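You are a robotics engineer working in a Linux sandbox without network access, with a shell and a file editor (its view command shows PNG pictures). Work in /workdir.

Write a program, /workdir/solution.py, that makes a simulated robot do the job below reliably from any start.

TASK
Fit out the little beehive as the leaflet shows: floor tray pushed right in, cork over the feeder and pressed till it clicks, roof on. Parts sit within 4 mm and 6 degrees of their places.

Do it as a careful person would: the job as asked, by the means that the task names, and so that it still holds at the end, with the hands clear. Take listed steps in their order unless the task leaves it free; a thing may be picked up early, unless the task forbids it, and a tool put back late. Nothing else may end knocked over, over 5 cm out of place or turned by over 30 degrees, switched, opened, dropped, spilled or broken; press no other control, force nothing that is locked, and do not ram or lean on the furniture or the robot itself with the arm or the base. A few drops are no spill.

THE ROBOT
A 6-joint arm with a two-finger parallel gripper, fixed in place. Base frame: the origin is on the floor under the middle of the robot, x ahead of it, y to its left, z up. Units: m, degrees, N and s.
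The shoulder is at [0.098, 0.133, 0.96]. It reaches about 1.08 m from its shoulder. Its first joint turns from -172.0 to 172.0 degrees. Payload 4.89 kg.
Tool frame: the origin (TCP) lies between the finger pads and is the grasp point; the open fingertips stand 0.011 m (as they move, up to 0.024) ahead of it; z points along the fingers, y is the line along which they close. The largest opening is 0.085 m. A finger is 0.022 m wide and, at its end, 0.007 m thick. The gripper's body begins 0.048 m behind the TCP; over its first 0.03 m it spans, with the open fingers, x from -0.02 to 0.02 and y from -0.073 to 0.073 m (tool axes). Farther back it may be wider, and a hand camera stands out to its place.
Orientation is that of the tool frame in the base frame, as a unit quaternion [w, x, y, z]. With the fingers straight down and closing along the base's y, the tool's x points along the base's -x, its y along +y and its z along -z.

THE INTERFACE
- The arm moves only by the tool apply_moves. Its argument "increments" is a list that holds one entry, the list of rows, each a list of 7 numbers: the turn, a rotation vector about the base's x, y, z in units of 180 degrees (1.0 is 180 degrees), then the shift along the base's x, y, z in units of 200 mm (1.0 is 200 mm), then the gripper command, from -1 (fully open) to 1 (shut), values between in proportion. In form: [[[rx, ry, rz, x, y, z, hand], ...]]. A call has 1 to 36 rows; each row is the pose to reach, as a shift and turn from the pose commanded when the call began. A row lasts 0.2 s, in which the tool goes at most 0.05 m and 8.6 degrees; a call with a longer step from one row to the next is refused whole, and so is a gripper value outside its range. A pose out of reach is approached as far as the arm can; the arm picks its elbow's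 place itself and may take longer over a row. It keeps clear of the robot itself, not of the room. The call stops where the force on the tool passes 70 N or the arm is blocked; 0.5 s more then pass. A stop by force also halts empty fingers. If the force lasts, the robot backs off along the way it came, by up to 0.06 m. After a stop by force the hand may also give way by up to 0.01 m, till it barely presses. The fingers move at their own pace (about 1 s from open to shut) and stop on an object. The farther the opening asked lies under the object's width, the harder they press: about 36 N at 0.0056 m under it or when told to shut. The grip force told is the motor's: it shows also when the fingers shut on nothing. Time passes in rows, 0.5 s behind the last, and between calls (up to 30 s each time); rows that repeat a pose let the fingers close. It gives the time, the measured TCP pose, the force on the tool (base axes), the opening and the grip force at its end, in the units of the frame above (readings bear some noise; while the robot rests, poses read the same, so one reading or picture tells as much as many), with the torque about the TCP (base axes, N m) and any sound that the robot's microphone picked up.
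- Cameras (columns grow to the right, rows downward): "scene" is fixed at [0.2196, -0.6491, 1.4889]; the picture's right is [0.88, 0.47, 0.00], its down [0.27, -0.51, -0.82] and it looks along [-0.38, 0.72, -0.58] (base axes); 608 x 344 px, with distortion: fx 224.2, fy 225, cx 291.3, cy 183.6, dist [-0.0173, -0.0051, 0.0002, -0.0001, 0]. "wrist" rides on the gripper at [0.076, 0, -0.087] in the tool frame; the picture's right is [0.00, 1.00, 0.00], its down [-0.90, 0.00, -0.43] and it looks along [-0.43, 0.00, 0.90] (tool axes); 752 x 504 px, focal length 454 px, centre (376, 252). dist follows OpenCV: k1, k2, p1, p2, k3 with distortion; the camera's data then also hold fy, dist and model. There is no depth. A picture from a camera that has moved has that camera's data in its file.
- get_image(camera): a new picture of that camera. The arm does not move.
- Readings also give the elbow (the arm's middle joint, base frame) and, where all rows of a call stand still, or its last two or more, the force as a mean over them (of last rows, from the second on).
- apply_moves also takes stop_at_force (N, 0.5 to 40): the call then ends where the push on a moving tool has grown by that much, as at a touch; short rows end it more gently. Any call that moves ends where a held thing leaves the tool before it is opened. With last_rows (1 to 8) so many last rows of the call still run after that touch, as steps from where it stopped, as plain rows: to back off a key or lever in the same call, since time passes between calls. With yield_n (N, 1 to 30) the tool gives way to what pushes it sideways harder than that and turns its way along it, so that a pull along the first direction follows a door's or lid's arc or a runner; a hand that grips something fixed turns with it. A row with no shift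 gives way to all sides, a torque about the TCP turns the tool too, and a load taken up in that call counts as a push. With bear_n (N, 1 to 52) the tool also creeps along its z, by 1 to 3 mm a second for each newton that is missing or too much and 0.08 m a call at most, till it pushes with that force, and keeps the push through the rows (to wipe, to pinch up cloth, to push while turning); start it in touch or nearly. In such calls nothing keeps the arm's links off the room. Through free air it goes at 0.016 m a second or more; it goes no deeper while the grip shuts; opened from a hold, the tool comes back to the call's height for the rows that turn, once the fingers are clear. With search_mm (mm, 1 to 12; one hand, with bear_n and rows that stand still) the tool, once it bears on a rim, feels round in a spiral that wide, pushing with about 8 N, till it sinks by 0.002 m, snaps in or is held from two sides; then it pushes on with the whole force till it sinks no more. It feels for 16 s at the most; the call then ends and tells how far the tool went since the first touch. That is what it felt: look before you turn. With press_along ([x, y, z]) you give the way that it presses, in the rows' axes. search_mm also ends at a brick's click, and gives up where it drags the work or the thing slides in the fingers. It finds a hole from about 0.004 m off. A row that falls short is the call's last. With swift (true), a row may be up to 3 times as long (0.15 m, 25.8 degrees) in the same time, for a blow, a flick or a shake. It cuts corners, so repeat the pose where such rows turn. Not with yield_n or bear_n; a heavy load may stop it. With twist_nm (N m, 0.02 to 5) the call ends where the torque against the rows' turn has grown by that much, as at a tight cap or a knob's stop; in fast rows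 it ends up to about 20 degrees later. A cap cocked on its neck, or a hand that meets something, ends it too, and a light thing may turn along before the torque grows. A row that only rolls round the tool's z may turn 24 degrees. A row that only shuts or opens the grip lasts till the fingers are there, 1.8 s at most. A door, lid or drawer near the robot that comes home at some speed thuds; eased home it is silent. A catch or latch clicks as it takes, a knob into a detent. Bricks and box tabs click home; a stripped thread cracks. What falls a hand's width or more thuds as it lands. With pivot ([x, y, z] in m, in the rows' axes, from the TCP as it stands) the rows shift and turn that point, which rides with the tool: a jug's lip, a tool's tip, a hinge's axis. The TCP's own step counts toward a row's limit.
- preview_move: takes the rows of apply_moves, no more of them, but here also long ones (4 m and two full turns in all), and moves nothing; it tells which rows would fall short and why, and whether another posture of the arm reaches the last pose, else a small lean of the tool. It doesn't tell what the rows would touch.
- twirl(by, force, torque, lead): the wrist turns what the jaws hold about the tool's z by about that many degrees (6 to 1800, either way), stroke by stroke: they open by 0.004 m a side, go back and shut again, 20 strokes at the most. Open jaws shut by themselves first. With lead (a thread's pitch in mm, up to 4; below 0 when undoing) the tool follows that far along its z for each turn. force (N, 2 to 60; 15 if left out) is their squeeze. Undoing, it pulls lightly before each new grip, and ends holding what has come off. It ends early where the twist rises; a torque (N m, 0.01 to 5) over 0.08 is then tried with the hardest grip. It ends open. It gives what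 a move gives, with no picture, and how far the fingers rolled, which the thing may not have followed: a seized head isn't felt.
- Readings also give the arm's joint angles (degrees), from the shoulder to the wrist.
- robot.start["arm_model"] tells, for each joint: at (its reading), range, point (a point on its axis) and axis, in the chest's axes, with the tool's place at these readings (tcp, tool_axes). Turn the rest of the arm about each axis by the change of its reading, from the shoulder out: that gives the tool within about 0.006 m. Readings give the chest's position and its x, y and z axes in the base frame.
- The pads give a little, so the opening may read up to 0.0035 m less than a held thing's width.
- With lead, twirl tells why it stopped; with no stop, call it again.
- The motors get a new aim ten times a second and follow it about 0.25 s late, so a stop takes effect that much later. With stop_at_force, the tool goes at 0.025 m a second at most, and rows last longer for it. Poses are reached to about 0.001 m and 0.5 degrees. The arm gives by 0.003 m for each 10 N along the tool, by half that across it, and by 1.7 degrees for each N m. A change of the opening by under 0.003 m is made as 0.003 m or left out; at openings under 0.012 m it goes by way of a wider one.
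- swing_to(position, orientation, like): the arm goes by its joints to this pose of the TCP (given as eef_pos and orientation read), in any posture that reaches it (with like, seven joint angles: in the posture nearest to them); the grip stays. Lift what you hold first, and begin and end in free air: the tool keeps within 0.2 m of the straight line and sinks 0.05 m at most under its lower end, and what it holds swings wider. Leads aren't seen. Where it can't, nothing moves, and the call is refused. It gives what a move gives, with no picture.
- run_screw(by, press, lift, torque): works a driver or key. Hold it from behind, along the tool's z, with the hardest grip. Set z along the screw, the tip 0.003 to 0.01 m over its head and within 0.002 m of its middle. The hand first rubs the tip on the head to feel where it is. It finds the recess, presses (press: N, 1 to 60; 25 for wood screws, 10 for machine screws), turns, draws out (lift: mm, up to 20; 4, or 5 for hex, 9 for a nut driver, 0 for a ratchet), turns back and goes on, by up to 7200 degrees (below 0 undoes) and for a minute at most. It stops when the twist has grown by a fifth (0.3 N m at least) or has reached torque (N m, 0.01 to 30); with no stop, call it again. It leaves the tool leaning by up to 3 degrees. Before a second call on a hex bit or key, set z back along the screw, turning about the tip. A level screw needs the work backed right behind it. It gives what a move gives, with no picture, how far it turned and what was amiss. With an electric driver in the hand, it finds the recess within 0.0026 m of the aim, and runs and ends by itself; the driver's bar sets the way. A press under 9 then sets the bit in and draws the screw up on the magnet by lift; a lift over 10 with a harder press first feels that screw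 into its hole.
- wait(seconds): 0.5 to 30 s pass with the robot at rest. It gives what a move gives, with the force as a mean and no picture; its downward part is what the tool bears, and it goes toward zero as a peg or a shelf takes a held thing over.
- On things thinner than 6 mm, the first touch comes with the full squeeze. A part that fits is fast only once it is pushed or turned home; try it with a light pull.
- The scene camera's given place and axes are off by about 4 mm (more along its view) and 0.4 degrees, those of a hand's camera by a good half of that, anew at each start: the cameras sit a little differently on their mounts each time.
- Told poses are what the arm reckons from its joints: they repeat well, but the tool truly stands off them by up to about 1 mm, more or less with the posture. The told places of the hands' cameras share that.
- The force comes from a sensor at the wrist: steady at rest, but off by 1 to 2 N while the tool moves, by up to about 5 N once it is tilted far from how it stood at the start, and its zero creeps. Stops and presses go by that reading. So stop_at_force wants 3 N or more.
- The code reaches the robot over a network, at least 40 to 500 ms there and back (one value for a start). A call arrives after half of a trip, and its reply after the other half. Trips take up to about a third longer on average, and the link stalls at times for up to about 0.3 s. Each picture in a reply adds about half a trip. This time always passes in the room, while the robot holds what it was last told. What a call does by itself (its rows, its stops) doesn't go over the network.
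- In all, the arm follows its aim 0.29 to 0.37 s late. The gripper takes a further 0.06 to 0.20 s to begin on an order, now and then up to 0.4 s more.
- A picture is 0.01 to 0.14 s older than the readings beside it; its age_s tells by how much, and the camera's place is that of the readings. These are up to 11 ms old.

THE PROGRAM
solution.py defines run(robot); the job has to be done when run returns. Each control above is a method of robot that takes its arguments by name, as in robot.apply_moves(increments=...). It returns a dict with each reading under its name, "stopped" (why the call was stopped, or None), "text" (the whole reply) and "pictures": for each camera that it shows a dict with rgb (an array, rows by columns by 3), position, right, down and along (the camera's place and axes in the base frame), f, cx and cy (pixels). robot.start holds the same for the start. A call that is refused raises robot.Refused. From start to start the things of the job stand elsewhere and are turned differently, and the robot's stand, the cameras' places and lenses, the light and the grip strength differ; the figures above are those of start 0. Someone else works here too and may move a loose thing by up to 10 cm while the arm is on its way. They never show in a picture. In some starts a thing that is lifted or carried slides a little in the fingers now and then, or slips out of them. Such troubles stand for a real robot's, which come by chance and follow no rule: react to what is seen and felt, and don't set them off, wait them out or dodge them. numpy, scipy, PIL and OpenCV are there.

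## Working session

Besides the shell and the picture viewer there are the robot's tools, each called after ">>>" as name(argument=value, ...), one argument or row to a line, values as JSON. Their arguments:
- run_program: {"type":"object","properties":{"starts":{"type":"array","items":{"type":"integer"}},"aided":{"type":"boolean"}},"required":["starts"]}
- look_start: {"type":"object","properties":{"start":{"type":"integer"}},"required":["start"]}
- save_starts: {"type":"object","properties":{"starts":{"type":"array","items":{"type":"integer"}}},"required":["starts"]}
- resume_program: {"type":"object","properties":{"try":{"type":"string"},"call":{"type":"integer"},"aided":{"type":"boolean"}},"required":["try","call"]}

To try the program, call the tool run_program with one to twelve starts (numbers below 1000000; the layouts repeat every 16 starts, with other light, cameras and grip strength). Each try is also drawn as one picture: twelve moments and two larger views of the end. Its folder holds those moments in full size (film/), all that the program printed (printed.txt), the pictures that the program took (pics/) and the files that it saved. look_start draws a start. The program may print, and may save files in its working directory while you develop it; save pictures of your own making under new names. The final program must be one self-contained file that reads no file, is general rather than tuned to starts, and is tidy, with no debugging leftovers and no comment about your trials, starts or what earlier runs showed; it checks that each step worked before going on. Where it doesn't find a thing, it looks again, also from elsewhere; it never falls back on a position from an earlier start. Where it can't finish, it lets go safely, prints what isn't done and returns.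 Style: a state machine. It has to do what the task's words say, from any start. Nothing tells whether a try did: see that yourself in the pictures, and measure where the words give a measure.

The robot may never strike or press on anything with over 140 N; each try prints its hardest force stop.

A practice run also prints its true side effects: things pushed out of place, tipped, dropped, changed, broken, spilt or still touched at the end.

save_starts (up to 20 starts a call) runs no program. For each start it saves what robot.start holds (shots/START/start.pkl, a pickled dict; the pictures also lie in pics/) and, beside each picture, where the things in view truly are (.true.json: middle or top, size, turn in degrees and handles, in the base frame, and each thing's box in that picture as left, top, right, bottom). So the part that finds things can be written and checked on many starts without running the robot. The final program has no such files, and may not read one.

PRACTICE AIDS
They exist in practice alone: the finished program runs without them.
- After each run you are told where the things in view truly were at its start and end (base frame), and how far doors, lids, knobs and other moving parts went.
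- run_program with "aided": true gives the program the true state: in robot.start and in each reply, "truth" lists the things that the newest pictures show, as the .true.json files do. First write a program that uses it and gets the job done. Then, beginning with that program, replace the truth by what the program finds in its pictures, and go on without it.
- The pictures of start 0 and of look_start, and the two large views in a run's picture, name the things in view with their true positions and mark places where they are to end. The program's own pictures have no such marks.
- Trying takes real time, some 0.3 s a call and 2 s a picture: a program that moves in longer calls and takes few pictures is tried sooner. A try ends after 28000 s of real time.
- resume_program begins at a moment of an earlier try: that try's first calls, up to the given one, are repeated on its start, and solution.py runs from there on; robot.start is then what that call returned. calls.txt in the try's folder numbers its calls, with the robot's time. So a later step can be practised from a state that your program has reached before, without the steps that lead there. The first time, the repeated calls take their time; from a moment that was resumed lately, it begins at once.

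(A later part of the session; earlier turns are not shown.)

View /workdir/tmp/sc0.png

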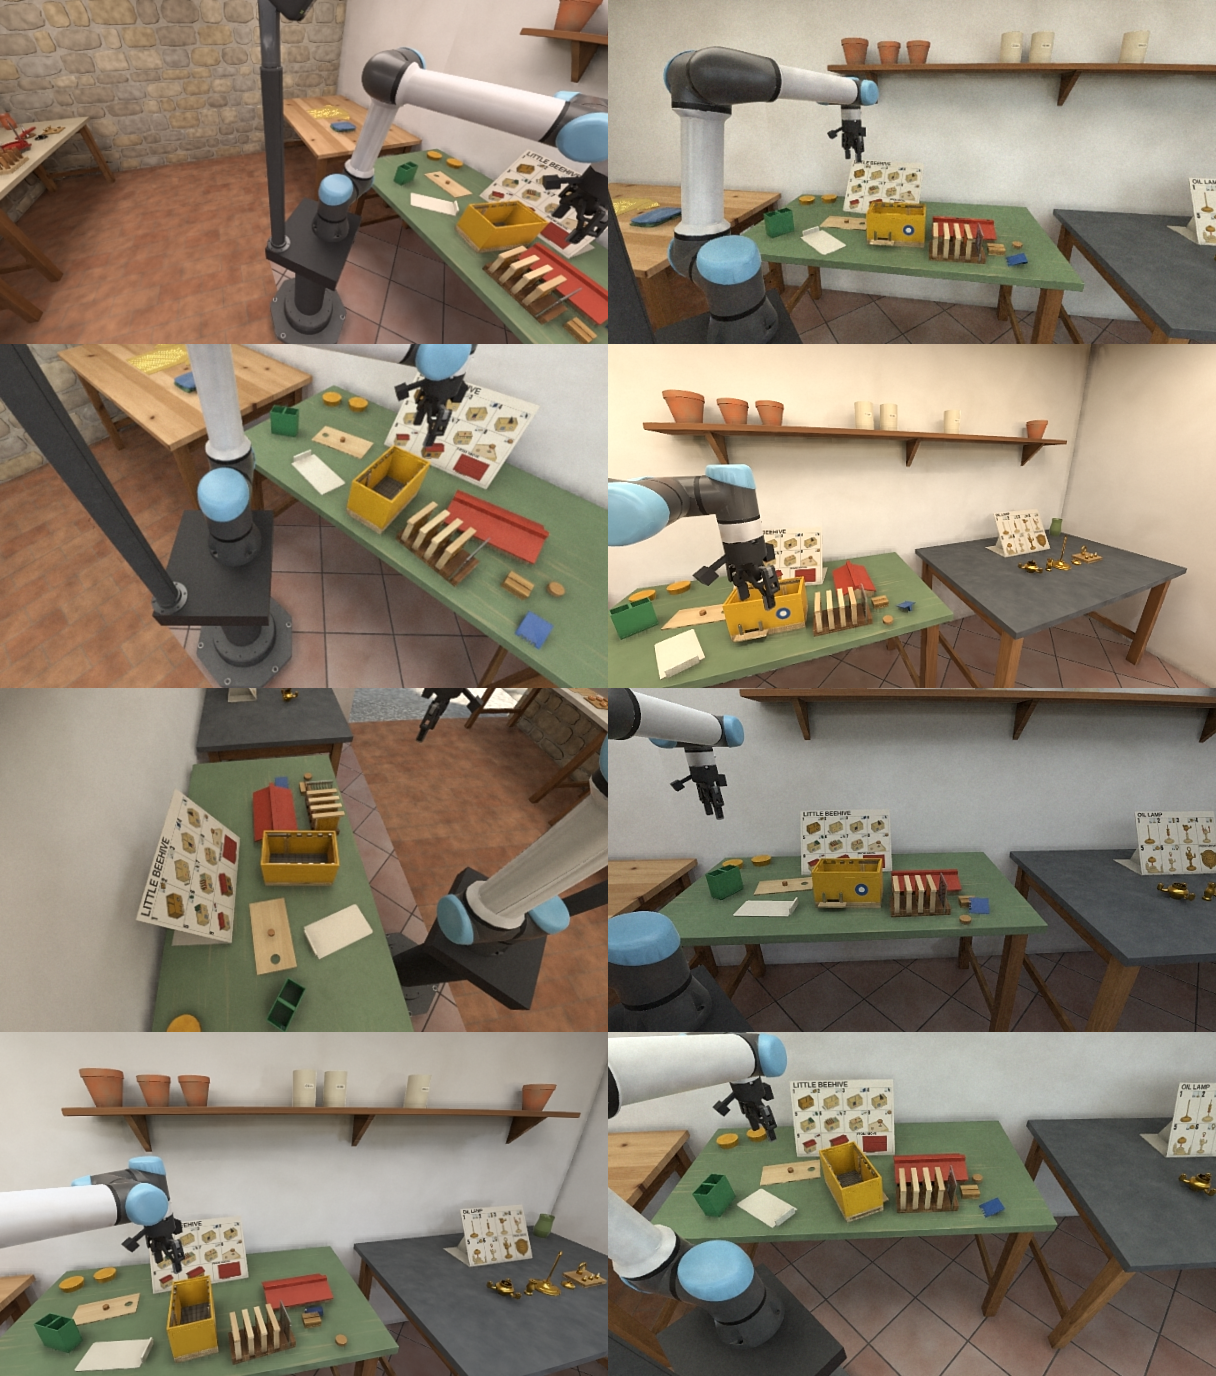

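View /workdir/tmp/sc1.png

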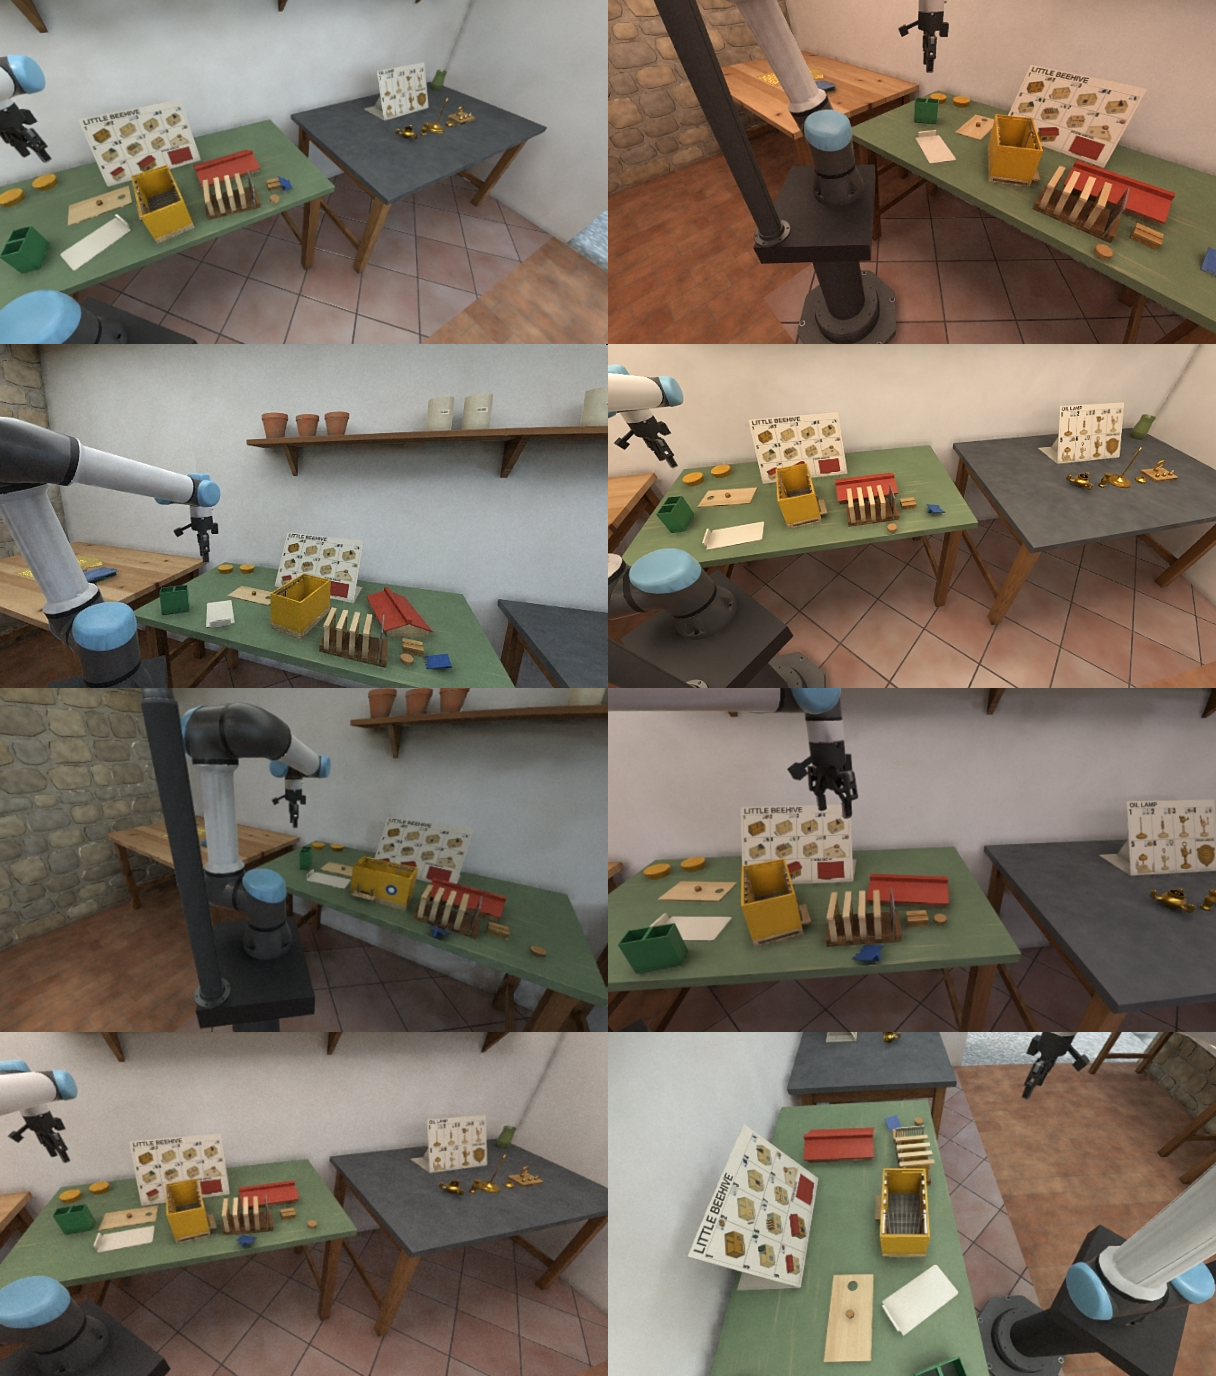

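View /workdir/tmp/w0.png

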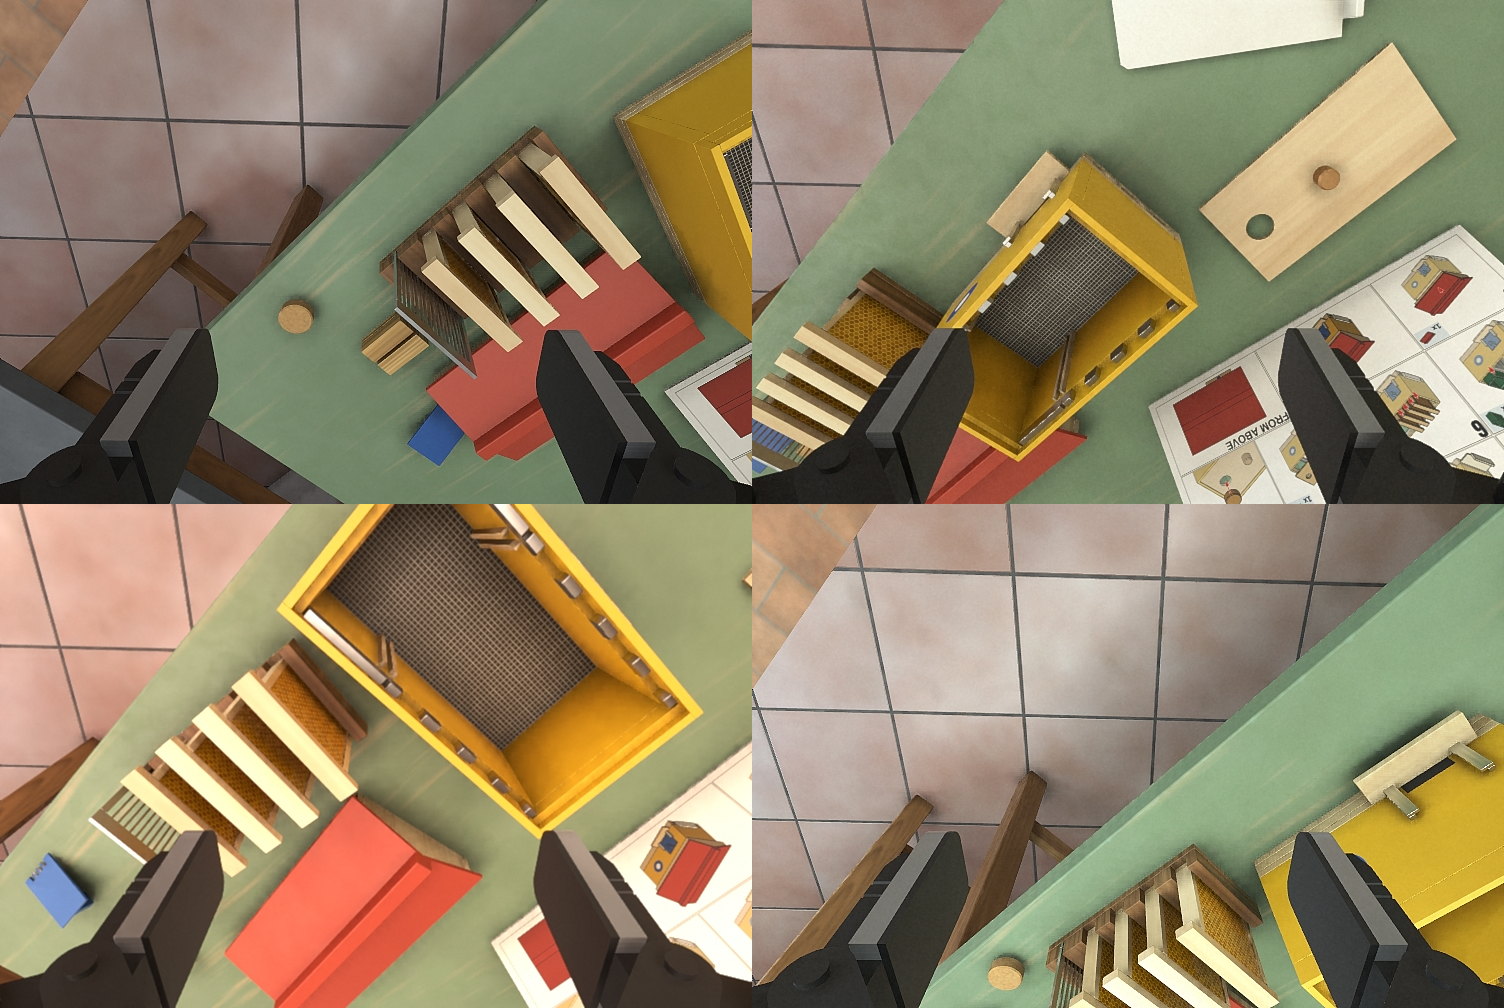

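View /workdir/tmp/w1.png

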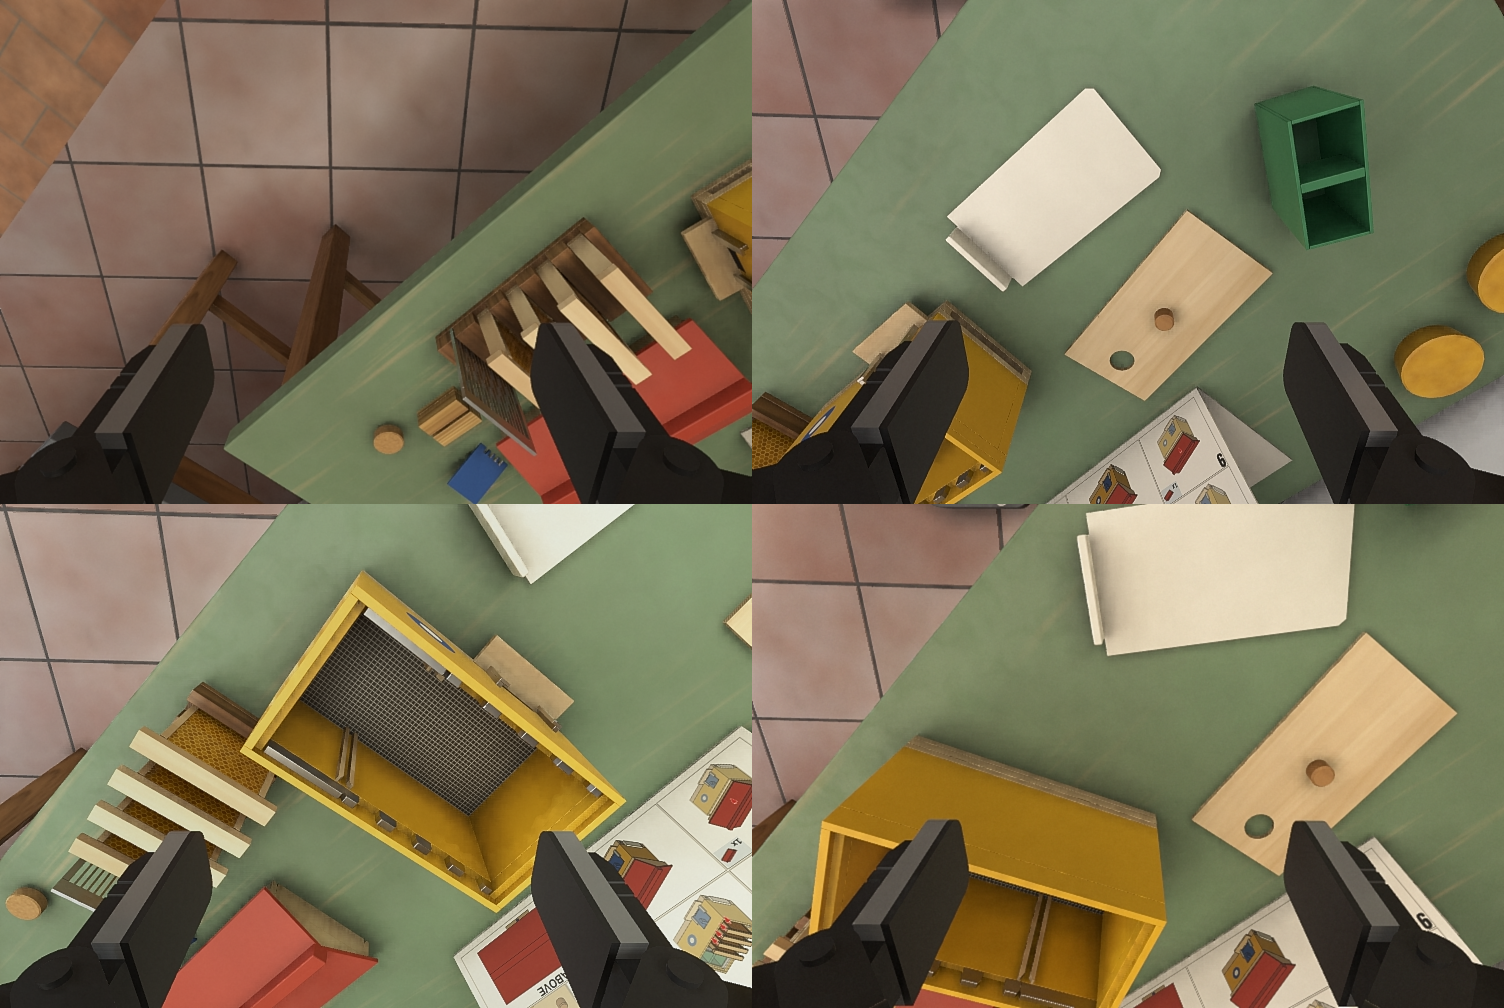

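```bash
cd /workdir; mkdir -p dev; cat > dev/base0.py <<'E'
import numpy as np, cv2, pickle, json
from scipy.spatial.transform import Rotation as Rot
def Rz(a): return Rot.from_euler('z',a,degrees=True).as_matrix()
def Rax(ax,a): return Rot.from_rotvec(np.asarray(ax,float)/np.linalg.norm(ax)*np.radians(a)).as_matrix()
DOWN=np.diag([-1.,1,-1])
def down(yaw): return Rz(yaw)@DOWN
def q2R(q): return Rot.from_quat([q[1],q[2],q[3],q[0]]).as_matrix()
CAM=np.array([0.076,0,-0.087])
CAMR=np.array([[0,1,0],[-0.9032,0,-0.4291],[-0.4291,0,0.9032]]).T
class Arm:
    def __init__(s,robot):
        s.r=robot; s.take(robot.start); s.cp=s.p.copy(); s.cR=s.R.copy(); s.g=-1.; s.n=0
    def take(s,o):
        s.o=o; s.p=np.array(o['eef_pos']); s.R=q2R(o['orientation']); s.F=np.array(o['force'])
    def rows(s,p,R,g,step=0.045,ang=8):
        rv=Rot.from_matrix(R@s.cR.T).as_rotvec(); d=p-s.cp
        n=max(1,int(np.ceil(max(np.linalg.norm(d)/step,np.degrees(np.linalg.norm(rv))/ang))))
        return [list(rv*(i+1)/n/np.pi)+list(d*(i+1)/n/0.2)+[g] for i in range(n)]
    def go(s,p=None,R=None,g=None,step=0.045,ang=8,hold=0,**kw):
        p=s.cp.copy() if p is None else np.array(p,float); R=s.cR if R is None else R
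        if g is not None: s.g=g
        while True:
            rows=s.rows(p,R,s.g,step,ang); rows+= [rows[-1]]*hold
            last=len(rows)<=36; rows=rows[:36]
            o=s.r.apply_moves(increments=[[[float(x) for x in r] for r in rows]],**kw); s.take(o)
            if o['stopped']:
                s.cp=s.p.copy(); s.cR=s.R.copy(); print('STOP',o['stopped']); return o
            s.cp=s.cp+np.array(rows[-1][3:6])*0.2; s.cR=Rot.from_rotvec(np.array(rows[-1][:3])*np.pi).as_matrix()@s.cR
            if last: 
                e=np.linalg.norm(s.p-s.cp)
                if e>0.003: print('ERR',e,s.p,s.cp,o['text'])
                return o
    def pic(s,name,cam='wrist'):
        o=s.r.get_image(camera=cam); P=o['pictures'][cam]
        pickle.dump(dict(pic=P,truth=o.get('truth'),p=s.p,R=s.R,opening=s.o['opening']),open(f'v_{s.n:02d}_{name}.pkl','wb')); s.n+=1
        return P
    def view(s,target,dist,az,el,name):
        """camera looks along heading az, el degrees below level"""
        a,e=np.radians(az),np.radians(el)
        al=np.array([np.cos(a)*np.cos(e),np.sin(a)*np.cos(e),-np.sin(e)])
        ri=np.array([-np.sin(a),np.cos(a),0]); dn=np.cross(al,ri)
        R=np.array([ri,dn,al]).T@CAMR.T
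        return R,np.array(target)-al*dist-R@CAM
E
cat > dev/e1.py <<'E'
def run(robot):
    A=Arm(robot)
    print(robot.start.keys()); print(robot.start.get('truth'))
    A.go([0.62,0.33,1.1],down(45)); A.pic('a'); print(A.o['text']); print(A.o.keys())
    for i,(p,t) in enumerate([([0.70,0.40,1.05],20),([0.68,0.47,1.05],25),([0.78,0.37,1.05],25)]):
        R=Rax([1,-1,0],t)@down(45)
        A.go(p,R); A.pic('l'); print(A.o['text'])
E
cat dev/base0.py dev/e1.py > solution.py
```

```text
(no output)
```

>>> run_program(
  starts=[1],
  aided=true,
)

```text
start 1: the program ran to its end; ended at 9 s after 8 calls; force stops 0; side effects: none; picture: runs/003_start1/film.png
truly, at the start (base frame, m): hive body middle [0.69, 0.246, 0.813], turned -42.0 degrees; floor tray middle [0.418, 0.422, 0.754], turned -82.0 degrees; entrance gate middle [0.957, -0.17, 0.745], turned 42.0 degrees; queen excluder middle [0.874, -0.048, 0.803], turned -43.0 degrees; feeder middle [0.292, 0.615, 0.792], turned 101.0 degrees; comb frame middle [0.75, 0.067, 0.798], turned -43.0 degrees; comb frame middle [0.78, 0.039, 0.798], turned -43.0 degrees; comb frame middle [0.811, 0.01, 0.798], turned -43.0 degrees; comb frame middle [0.842, -0.018, 0.798], turned -43.0 degrees; crown board middle [0.587, 0.533, 0.751], turned -45.0 degrees; hive roof middle [0.972, 0.12, 0.778], turned -44.0 degrees; cork middle [1.065, -0.104, 0.75], turned 36.0 degrees
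truly, at the end (base frame, m): hive body middle [0.69, 0.246, 0.813], turned -42.0 degrees; floor tray middle [0.418, 0.422, 0.754], turned -82.0 degrees; entrance gate middle [0.957, -0.17, 0.745], turned 42.0 degrees; queen excluder middle [0.874, -0.048, 0.803], turned -43.0 degrees; feeder middle [0.292, 0.615, 0.792], turned 101.0 degrees; comb frame middle [0.75, 0.067, 0.798], turned -43.0 degrees; comb frame middle [0.78, 0.039, 0.798], turned -43.0 degrees; comb frame middle [0.811, 0.01, 0.798], turned -43.0 degrees; comb frame middle [0.842, -0.018, 0.798], turned -43.0 degrees; crown board middle [0.587, 0.533, 0.751], turned -45.0 degrees; hive roof middle [0.972, 0.12, 0.778], turned -44.0 degrees; cork middle [1.065, -0.104, 0.75], turned 36.0 degrees; leaflet middle [0.847, 0.584, 0.873], turned -52.0 degrees
b frame', 'centre': [0.842, -0.018, 0.798], 'size': [0.018, 0.122, 0.1], 'yaw': -43.0, 'tilt': 0, 'foot_top_z': [0.748, 0.848]}, {'name': 'crown board', 'centre': [0.587, 0.533, 0.751], 'size': [0.23, 0.122, 0.022], 'yaw': -45.0, 'tilt': 0, 'foot_top_z': [0.74, 0.762]}, {'name': 'hive roof', 'centre': [0.972, 0.12, 0.778], 'size': [0.276, 0.176, 0.076], 'yaw': -44.0, 'tilt': 0, 'foot_top_z': [0.74, 0.816]}, {'name': 'cork', 'centre': [1.065, -0.104, 0.75], 'size': [0.04, 0.04, 0.019], 'yaw': 36.0, 'tilt': 0, 'foot_top_z': [0.74, 0.759]}]
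time: 2.1
eef_pos: [0.6202, 0.3299, 1.0993]
orientation: [0.0, -0.382, 0.924, -0.002]
force: [-0.5, 0.0, -0.1]
moment: [-0.01, -0.08, 0.01]
opening: 0.0852
gripper_force: 0.1
joint angles: [18.7, 19.9, 0.0, 72.8, 92.7, 90.2, -26.2]
elbow: [0.1951, 0.053, 1.3599]
joints allow a turn about the tool's z of: [200.0, -140.0]
chest position: [0.0001, 0.0001, 0.96]
chest axes: [[1.0, 0.0, -0.0001], [0.0, 1.0, 0.0], [0.0001, 0.0, 1.0]]
dict_keys(['stopped', 'text', 'time', 'eef_pos', 'orientation', 'force', 'moment', 'opening', 'gripper_force', 'joint angles', 'elbow', "joints allow a turn about the tool's z of", 'chest position', 'chest axes', 'truth', 'pictures'])
time: 4.2
eef_pos: [0.6998, 0.4, 1.0504]
orientation: [0.158, -0.376, 0.911, 0.067]
force: [-0.4, -0.6, 0.1]
moment: [0.06, -0.05, 0.03]
opening: 0.0852
gripper_force: 0.1
joint angles: [19.0, 26.0, 0.0, 77.9, 121.6, 81.4, -24.5]
elbow: [0.2339, 0.067, 1.3421]
joints allow a turn about the tool's z of: [200.0, -150.0]
chest position: [0.0001, 0.0001, 0.96]
chest axes: [[1.0, 0.0, -0.0001], [0.0, 1.0, 0.0], [0.0001, 0.0, 1.0]]
time: 6.2
eef_pos: [0.6796, 0.4697, 1.0492]
orientation: [0.2, -0.373, 0.902, 0.083]
force: [0.0, -0.3, -0.1]
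moment: [0.02, 0.01, 0.02]
opening: 0.0852
gripper_force: 0.1
joint angles: [24.6, 27.3, 0.0, 78.9, 129.7, 81.6, -18.5]
elbow: [0.2339, 0.0872, 1.3379]
joints allow a turn about the tool's z of: [190.0, -150.0]
chest position: [0.0, 0.0001, 0.96]
chest axes: [[1.0, 0.0001, 0.0], [-0.0001, 1.0, 0.0], [0.0, 0.0, 1.0]]
time: 8.5
eef_pos: [0.7796, 0.3695, 1.0503]
orientation: [0.2, -0.372, 0.902, 0.084]
force: [-0.5, -0.2, 0.4]
moment: [-0.03, -0.02, -0.02]
opening: 0.0852
gripper_force: 0.0
joint angles: [13.8, 31.9, 0.0, 71.1, 124.8, 77.1, -28.7]
elbow: [0.2769, 0.0601, 1.3211]
joints allow a turn about the tool's z of: [200.0, -140.0]
chest position: [0.0, 0.0001, 0.96]
chest axes: [[1.0, -0.0001, 0.0], [0.0001, 1.0, 0.0], [0.0, 0.0, 1.0]]
```

```bash
cd /workdir; ls runs/003_start1 runs/003_start1/pics; cat runs/003_start1/calls.txt
```

```text
runs/003_start1:
calls.txt
film
film.png
pics
printed.txt
solution.py
v_00_a.pkl
v_01_l.pkl
v_02_l.pkl
v_03_l.pkl

runs/003_start1/pics:
000_scene.json
000_scene.png
000_wrist.json
000_wrist.png
002_wrist.json
002_wrist.png
004_wrist.json
004_wrist.png
007_wrist.json
007_wrist.png
009_wrist.json
009_wrist.png
1 2.1 s apply_moves
2 2.4 s get_image
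3 4.2 s apply_moves
4 4.6 s get_image
5 6.2 s apply_moves
6 6.5 s get_image
7 8.5 s apply_moves
8 8.8 s get_image
```

View /workdir/runs/003_start1/pics/004_wrist.png

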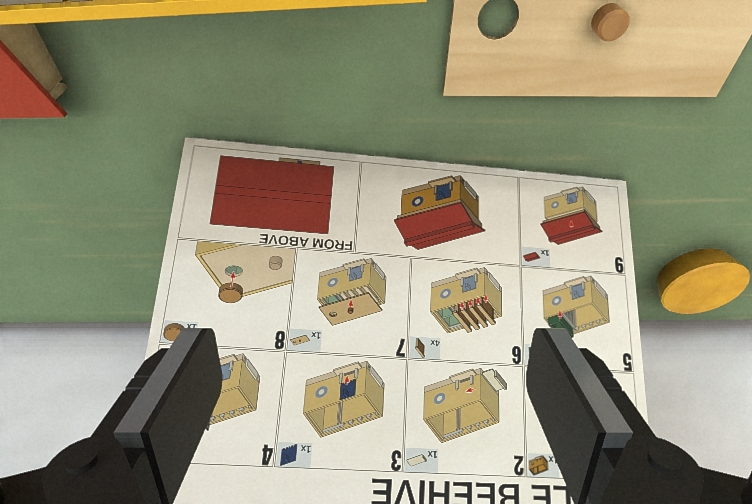

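```bash
cd /workdir; cat > dev/u.py <<'E'
import pickle,numpy as np,cv2,glob,json
from PIL import Image
def ld(f): return pickle.load(open(f,'rb'))
def ray(P,u,v): 
    return np.array(P['along'])+np.array(P['right'])*(u-P['cx'])/P['f']+np.array(P['down'])*(v-P['cy'])/P['f']
def hit(P,u,v,z):
    d=ray(P,u,v); return np.array(P['position'])+d*(z-P['position'][2])/d[2]
def proj(P,X):
    d=np.asarray(X)-P['position']; z=d@P['along']
    return np.stack([P['cx']+P['f']*(d@P['right'])/z,P['cy']+P['f']*(d@P['down'])/z],-1)
def rect(P,o,ex,ey,xr,yr,res):
    xs=np.arange(xr[0],xr[1],res);ys=np.arange(yr[1],yr[0],-res)
    X=np.array(o)+xs[None,:,None]*np.array(ex)+ys[:,None,None]*np.array(ey)
    uv=proj(P,X).astype(np.float32)
    return cv2.remap(P['rgb'],uv[...,0],uv[...,1],cv2.INTER_CUBIC)
def grid(ims,n):
    h=max(i.shape[0] for i in ims);w=max(i.shape[1] for i in ims)
    ims=[np.pad(i,((0,h-i.shape[0]),(0,w-i.shape[1]),(0,0))) for i in ims]
    ims=list(ims)+[ims[0]*0]*((-len(ims))%n)
    return np.vstack([np.hstack(ims[i:i+n]) for i in range(0,len(ims),n)])
def sv(a,f='tmp/o.png'): Image.fromarray(a).save('/workdir/'+f)
E
python3 -c "
import sys;sys.path.insert(0,'dev')
from u import *
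d=ld('runs/003_start1/v_01_l.pkl');P=d['pic'];print([t for t in d['truth'] if t['name']=='leaflet'])
print(hit(P,186,138,.74),hit(P,626,180,.74))"
```

```text
[{'name': 'leaflet', 'centre': [0.847, 0.584, 0.873], 'size': [0.42, 0.193, 0.265], 'yaw': -52.0, 'tilt': 0, 'foot_top_z': [0.74, 1.005]}]
[0.90774027 0.36356577 0.74      ] [0.64442711 0.69622217 0.74      ]
```

```bash
cd /workdir; cat > dev/e1.py <<'E'
def run(robot):
    A=Arm(robot)
    o=np.array([0.776,0.530,0.74]); ex=np.array([0.6207,-0.784,0]); b=np.array([0.784,0.6207,0])
    up=b*np.sin(np.radians(27))+np.array([0,0,1])*np.cos(np.radians(27))
    A.go([0.62,0.33,1.1],down(38))
    for v,us in ((0.215,(-0.15,-0.05,0.05,0.15)),(0.13,(0.15,0.05,-0.05,-0.15)),(0.06,(-0.13,0,0.13))):
      for u in us:
        R,p=A.view(o+ex*u+up*(v+0.0),0.2 if v>0.1 else 0.24,38.4,45,'')
        A.go(p,R); A.pic('l')
E
cat dev/base0.py dev/e1.py > solution.py
```

```text
(no output)
```

>>> run_program(
  starts=[1],
)

```text
start 1: the program ran to its end; ended at 27 s after 23 calls; force stops 0; side effects: none; picture: runs/004_start1/film.png
truly, at the start (base frame, m): hive body middle [0.69, 0.246, 0.813], turned -42.0 degrees; floor tray middle [0.418, 0.422, 0.754], turned -82.0 degrees; entrance gate middle [0.957, -0.17, 0.745], turned 42.0 degrees; queen excluder middle [0.874, -0.048, 0.803], turned -43.0 degrees; feeder middle [0.292, 0.615, 0.792], turned 101.0 degrees; comb frame middle [0.75, 0.067, 0.798], turned -43.0 degrees; comb frame middle [0.78, 0.039, 0.798], turned -43.0 degrees; comb frame middle [0.811, 0.01, 0.798], turned -43.0 degrees; comb frame middle [0.842, -0.018, 0.798], turned -43.0 degrees; crown board middle [0.587, 0.533, 0.751], turned -45.0 degrees; hive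 roof middle [0.972, 0.12, 0.778], turned -44.0 degrees; cork middle [1.065, -0.104, 0.75], turned 36.0 degrees
truly, at the end (base frame, m): hive body middle [0.69, 0.246, 0.813], turned -42.0 degrees; floor tray middle [0.418, 0.422, 0.754], turned -82.0 degrees; entrance gate middle [0.957, -0.17, 0.745], turned 42.0 degrees; queen excluder middle [0.874, -0.048, 0.803], turned -43.0 degrees; feeder middle [0.292, 0.615, 0.792], turned 101.0 degrees; comb frame middle [0.75, 0.067, 0.798], turned -43.0 degrees; comb frame middle [0.78, 0.039, 0.798], turned -43.0 degrees; comb frame middle [0.811, 0.01, 0.798], turned -43.0 degrees; comb frame middle [0.842, -0.018, 0.798], turned -43.0 degrees; crown board middle [0.587, 0.533, 0.751], turned -45.0 degrees; hive roof middle [0.972, 0.12, 0.778], turned -44.0 degrees; cork middle [1.065, -0.104, 0.75], turned 36.0 degrees; leaflet middle [0.847, 0.584, 0.873], turned -52.0 degrees; frame holder middle [0.812, 0.01, 0.754], turned -43.0 degrees
```

```bash
cd /workdir; cat > tmp/l.py <<'E'
import sys;sys.path.insert(0,'dev')
from u import *
o=np.array([0.776,0.530,0.74]); ex=np.array([0.6207,-0.784,0]); b=np.array([0.784,0.6207,0])
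up=b*np.sin(np.radians(27))+np.array([0,0,1])*np.cos(np.radians(27))
fs=sorted(glob.glob('runs/004_start1/v_*.pkl'))
ims=[np.ascontiguousarray(ld(f)['pic']['rgb'][::-1,::-1][100:,130:622]) for f in fs]
sv(grid([cv2.resize(i,None,fx=1.5,fy=1.5,interpolation=cv2.INTER_CUBIC) for i in ims[:4]],2),'tmp/a.png')
sv(grid([cv2.resize(i,None,fx=1.5,fy=1.5,interpolation=cv2.INTER_CUBIC) for i in ims[4:8][::-1]],2),'tmp/b.png')
sv(grid([cv2.resize(i,None,fx=1.5,fy=1.5,interpolation=cv2.INTER_CUBIC) for i in ims[8:]],2),'tmp/c.png')
E
python3 tmp/l.py
```

```text
(no output)
```

View /workdir/tmp/a.png

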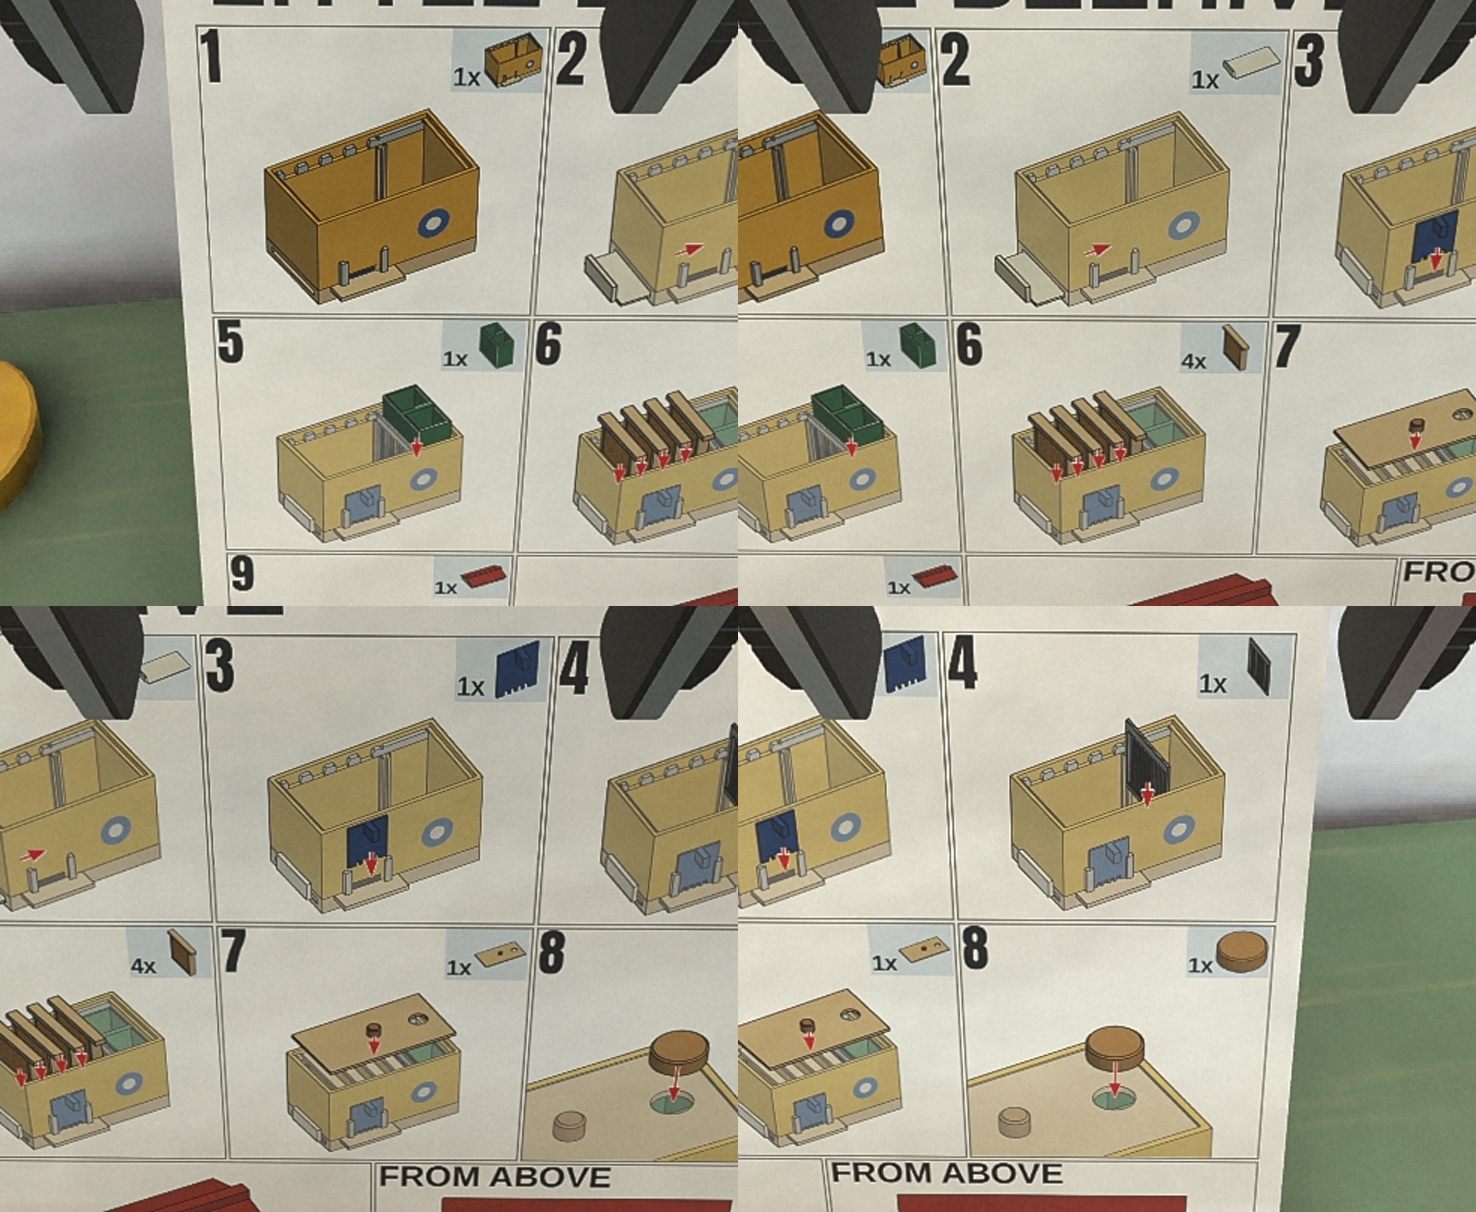

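View /workdir/tmp/b.png

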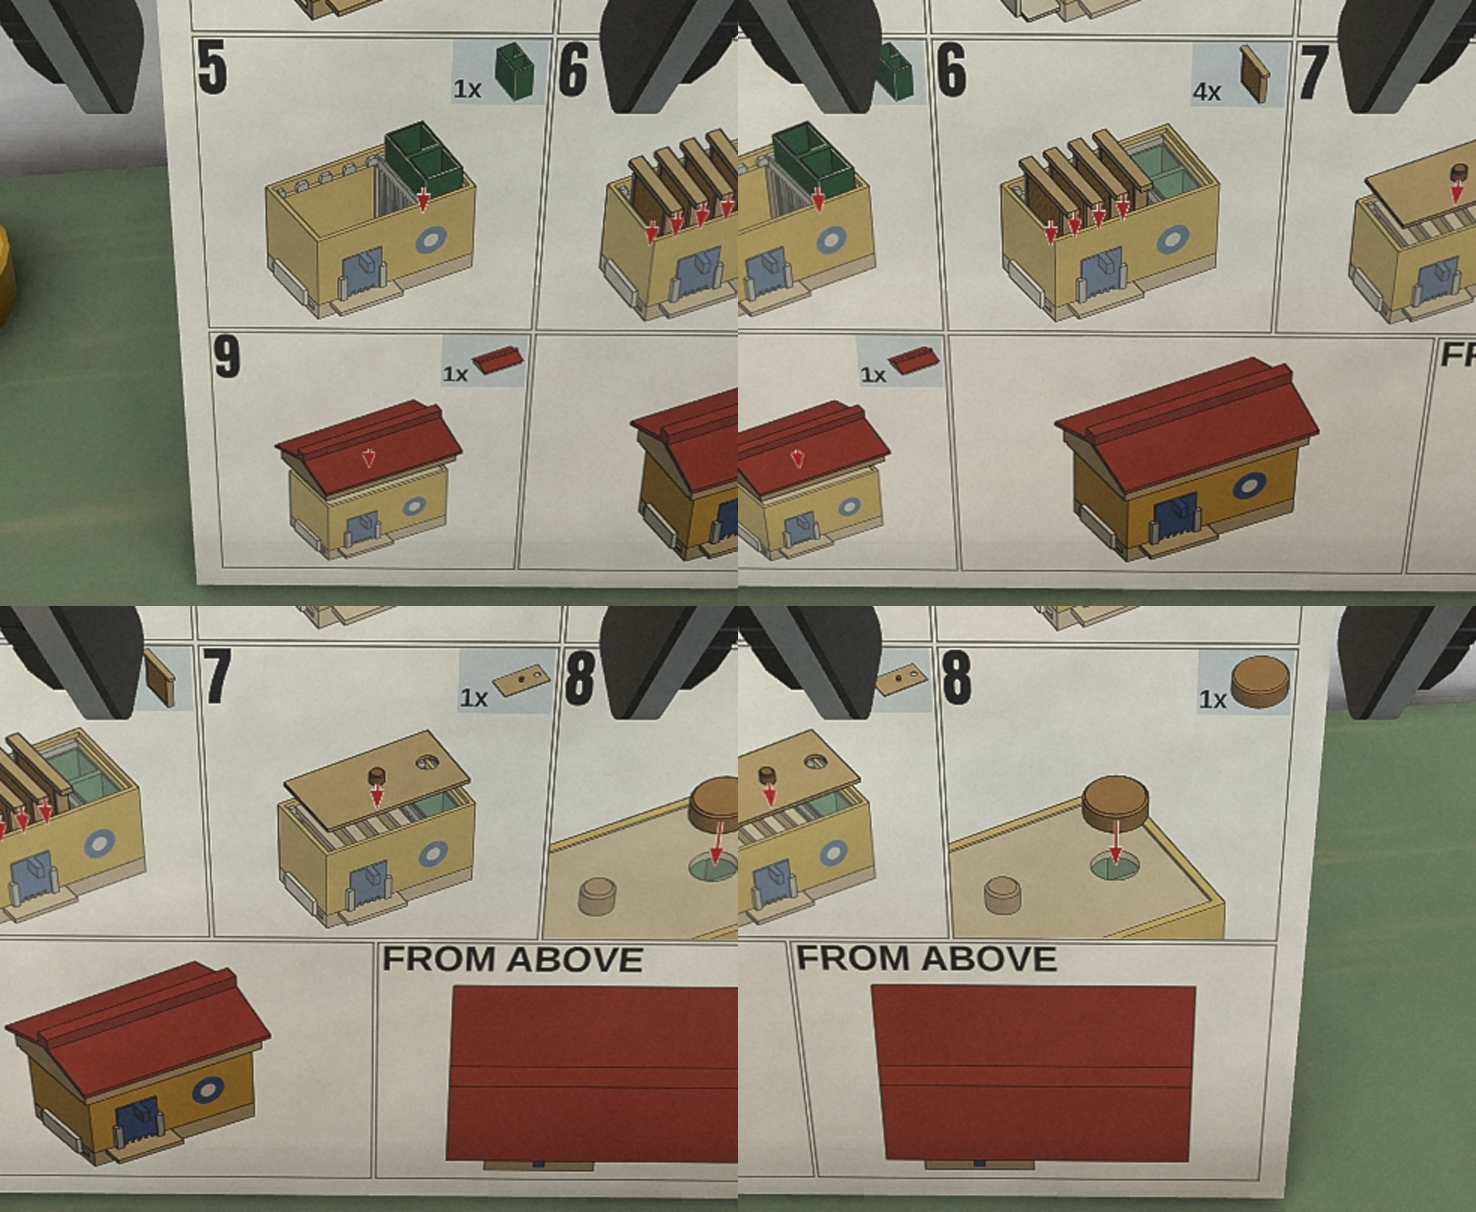

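```bash
cd /workdir; pip list 2>/dev/null | head -40; which gcc g++ cc; free -g; cat > dev/e1.py <<'E'
def run(robot):
    A=Arm(robot)
    T={}
    for t in robot.start['truth']: T.setdefault(t['name'],[]).append(t)
    def V(name,loc,dist,az,el,tag,i=0,via=True):
        t=T[name][i]; c=np.array(t['centre']); c[2]=0.74
        R,p=A.view(c+Rz(t['yaw'])@np.array(loc),dist,az,el,'')
        if via:
            z=max(1.0,p[2],A.cp[2])
            A.go([A.cp[0],A.cp[1],z]); A.go([p[0],p[1],z],R)
        A.go(p,R,hold=2); A.pic(tag)
    H='hive body'
    V(H,[0,0.015,0.146],0.24,48,90,'htop')
    V(H,[0,0.015,0.146],0.24,-42,90,'htop2',via=False)
    V(H,[-0.06,0.07,0.13],0.17,48,60,'hback1',via=False)
    V(H,[0.06,0.07,0.13],0.17,48,60,'hback2',via=False)
    V(H,[0.05,0.015,0.146],0.16,48,90,'htop3',via=False)
    V(H,[-0.05,0.015,0.146],0.16,48,90,'htop4',via=False)
    V(H,[-0.045,-0.06,0.05],0.2,48,45,'front')
    V(H,[-0.045,-0.06,0.05],0.18,48,70,'front2',via=False)
    V(H,[-0.045,-0.06,0.05],0.2,10,45,'front3',via=False)
    V(H,[-0.122,0.015,0.03],0.2,-42,45,'slot')
    V(H,[-0.122,0.015,0.03],0.2,-10,40,'slot2',via=False)
    V('floor tray',[0,0,0],0.25,8,90,'tray')
    V('floor tray',[0,0,0],0.25,8,55,'tray2',via=False)
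    V('feeder',[0,0,0.1],0.2,11,90,'feeder')
    V('feeder',[0,0,0.07],0.22,60,55,'feeder2',via=False)
    V('crown board',[0,0,0],0.25,45,90,'crown')
    V('crown board',[0,0,0],0.22,45,55,'crown2',via=False)
    V('comb frame',[0.02,0,0.1],0.2,47,90,'frames',i=2)
    V('comb frame',[0.02,0,0.06],0.22,47,45,'frames2',i=2)
    V('comb frame',[0.0,0,0.06],0.22,-10,45,'frames3',i=0)
    V('queen excluder',[0,0,0.06],0.2,100,50,'excl')
    V('hive roof',[0,0,0.05],0.3,46,90,'roof')
    V('hive roof',[-0.138,0,0.03],0.25,-30,55,'roof2')
    V('entrance gate',[0,0,0.01],0.17,-48,90,'gate')
    V('entrance gate',[0,0,0.01],0.17,-48,40,'gate2')
    V('entrance gate',[0,0,0.01],0.17,42,35,'gate3')
    V('cork',[0,0,0.01],0.17,0,50,'cork')
E
cat dev/base0.py dev/e1.py > solution.py
```

```text
               total        used        free      shared  buff/cache   available
Mem:               3           0           3           0           0           3
Swap:              0           0           0which: no gcc in (/usr/local/sbin:/usr/local/bin:/usr/sbin:/usr/bin:/sbin:/bin)
which: no g++ in (/usr/local/sbin:/usr/local/bin:/usr/sbin:/usr/bin:/sbin:/bin)
which: no cc in (/usr/local/sbin:/usr/local/bin:/usr/sbin:/usr/bin:/sbin:/bin)
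```

>>> run_program(
  starts=[1],
  aided=true,
)

```text
start 1: the program ran to its end; ended at 147 s after 86 calls; force stops 0; side effects: none; picture: runs/005_start1/film.png
truly, at the start (base frame, m): hive body middle [0.69, 0.246, 0.813], turned -42.0 degrees; floor tray middle [0.418, 0.422, 0.754], turned -82.0 degrees; entrance gate middle [0.957, -0.17, 0.745], turned 42.0 degrees; queen excluder middle [0.874, -0.048, 0.803], turned -43.0 degrees; feeder middle [0.292, 0.615, 0.792], turned 101.0 degrees; comb frame middle [0.75, 0.067, 0.798], turned -43.0 degrees; comb frame middle [0.78, 0.039, 0.798], turned -43.0 degrees; comb frame middle [0.811, 0.01, 0.798], turned -43.0 degrees; comb frame middle [0.842, -0.018, 0.798], turned -43.0 degrees; crown board middle [0.587, 0.533, 0.751], turned -45.0 degrees; hive roof middle [0.972, 0.12, 0.778], turned -44.0 degrees; cork middle [1.065, -0.104, 0.75], turned 36.0 degrees
truly, at the end (base frame, m): hive body middle [0.696, 0.253, 0.813], turned -43.0 degrees; floor tray middle [0.418, 0.422, 0.754], turned -82.0 degrees; entrance gate middle [0.957, -0.17, 0.745], turned 42.0 degrees; queen excluder middle [0.874, -0.048, 0.803], turned -43.0 degrees; comb frame middle [0.75, 0.067, 0.798], turned -43.0 degrees; comb frame middle [0.78, 0.039, 0.798], turned -43.0 degrees; comb frame middle [0.811, 0.01, 0.798], turned -43.0 degrees; comb frame middle [0.842, -0.018, 0.798], turned -43.0 degrees; crown board middle [0.587, 0.533, 0.751], turned -45.0 degrees; hive roof middle [0.972, 0.12, 0.778], turned -44.0 degrees; cork middle [1.065, -0.104, 0.75], turned 36.0 degrees; gate holder middle [0.958, -0.074, 0.753], turned 45.0 degrees; frame holder middle [0.812, 0.01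, 0.754], turned -43.0 degrees
, 0.071]
force: [-0.3, -0.5, -0.5]
moment: [0.04, -0.06, 0.03]
opening: 0.0852
gripper_force: 0.0
joint angles: [-42.8, 43.4, 0.0, 65.6, 110.6, 37.0, -115.6]
elbow: [0.279, -0.193, 1.269]
joints allow a turn about the tool's z of: [290.0, -60.0]
chest position: [0.0, 0.0001, 0.96]
chest axes: [[1.0, -0.0001, 0.0], [0.0001, 1.0, 0.0], [0.0, 0.0, 1.0]]
ERR 0.1277334773760441 [ 0.8449 -0.2812  0.8081] [ 0.93454603 -0.19021764  0.80938091] time: 139.4
eef_pos: [0.8449, -0.2812, 0.8081]
orientation: [0.44, -0.536, 0.717, 0.071]
force: [0.2, -0.2, -0.2]
mean force: [0.23, -0.61, -0.26]
moment: [-0.01, 0.02, 0.04]
opening: 0.0852
gripper_force: 0.1
joint angles: [-42.8, 56.6, 0.0, 71.6, 129.8, 37.1, -115.5]
elbow: [0.325, -0.236, 1.1942]
joints allow a turn about the tool's z of: [290.0, -60.0]
chest position: [0.0, 0.0001, 0.96]
chest axes: [[1.0, 0.0, 0.0], [0.0, 1.0, 0.0], [0.0, 0.0, 1.0]]
ERR 0.12823397453234417 [ 0.8443 -0.2813  0.9981] [ 0.93454603 -0.19021764  1.        ] time: 141.9
eef_pos: [0.8443, -0.2813, 0.9981]
orientation: [0.44, -0.536, 0.717, 0.071]
force: [0.0, -0.6, 0.2]
moment: [0.0, 0.02, 0.04]
opening: 0.0852
gripper_force: 0.0
joint angles: [-42.8, 43.3, 0.0, 65.7, 110.6, 37.1, -115.5]
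elbow: [0.2788, -0.193, 1.2688]
joints allow a turn about the tool's z of: [290.0, -60.0]
chest position: [-0.0001, 0.0001, 0.96]
chest axes: [[1.0, 0.0, 0.0001], [0.0, 1.0, 0.0], [-0.0001, 0.0, 1.0]]
ERR 0.12819104008223983 [ 0.961  -0.1951  0.9992] [ 1.05118366 -0.104       1.        ] time: 144.2
eef_pos: [0.961, -0.1951, 0.9992]
orientation: [0.32, -0.256, 0.91, -0.056]
force: [-0.4, -0.9, -0.7]
moment: [0.06, -0.1, 0.1]
opening: 0.0852
gripper_force: 0.0
joint angles: [-25.5, 47.2, 0.0, 59.7, 140.6, 71.4, -51.2]
elbow: [0.345, -0.1279, 1.2489]
joints allow a turn about the tool's z of: [220.0, -120.0]
chest position: [0.0001, 0.0002, 0.96]
chest axes: [[1.0, 0.0002, -0.0001], [-0.0002, 1.0, 0.0], [0.0001, 0.0, 1.0]]
ERR 0.12848589539043423 [ 0.9609 -0.1954  0.8133] [ 1.05118366 -0.104       0.81517772] time: 146.6
eef_pos: [0.9609, -0.1954, 0.8133]
orientation: [0.32, -0.256, 0.91, -0.058]
force: [-0.5, -0.9, -0.3]
mean force: [-0.22, -0.98, -0.15]
moment: [0.05, -0.07, 0.1]
opening: 0.0852
gripper_force: 0.0
joint angles: [-25.4, 59.6, 0.0, 65.6, 159.1, 71.5, -51.1]
elbow: [0.394, -0.151, 1.1752]
joints allow a turn about the tool's z of: [220.0, -120.0]
chest position: [0.0, 0.0001, 0.96]
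chest axes: [[1.0, 0.0, 0.0], [0.0, 1.0, 0.0], [0.0, 0.0, 1.0]]
```

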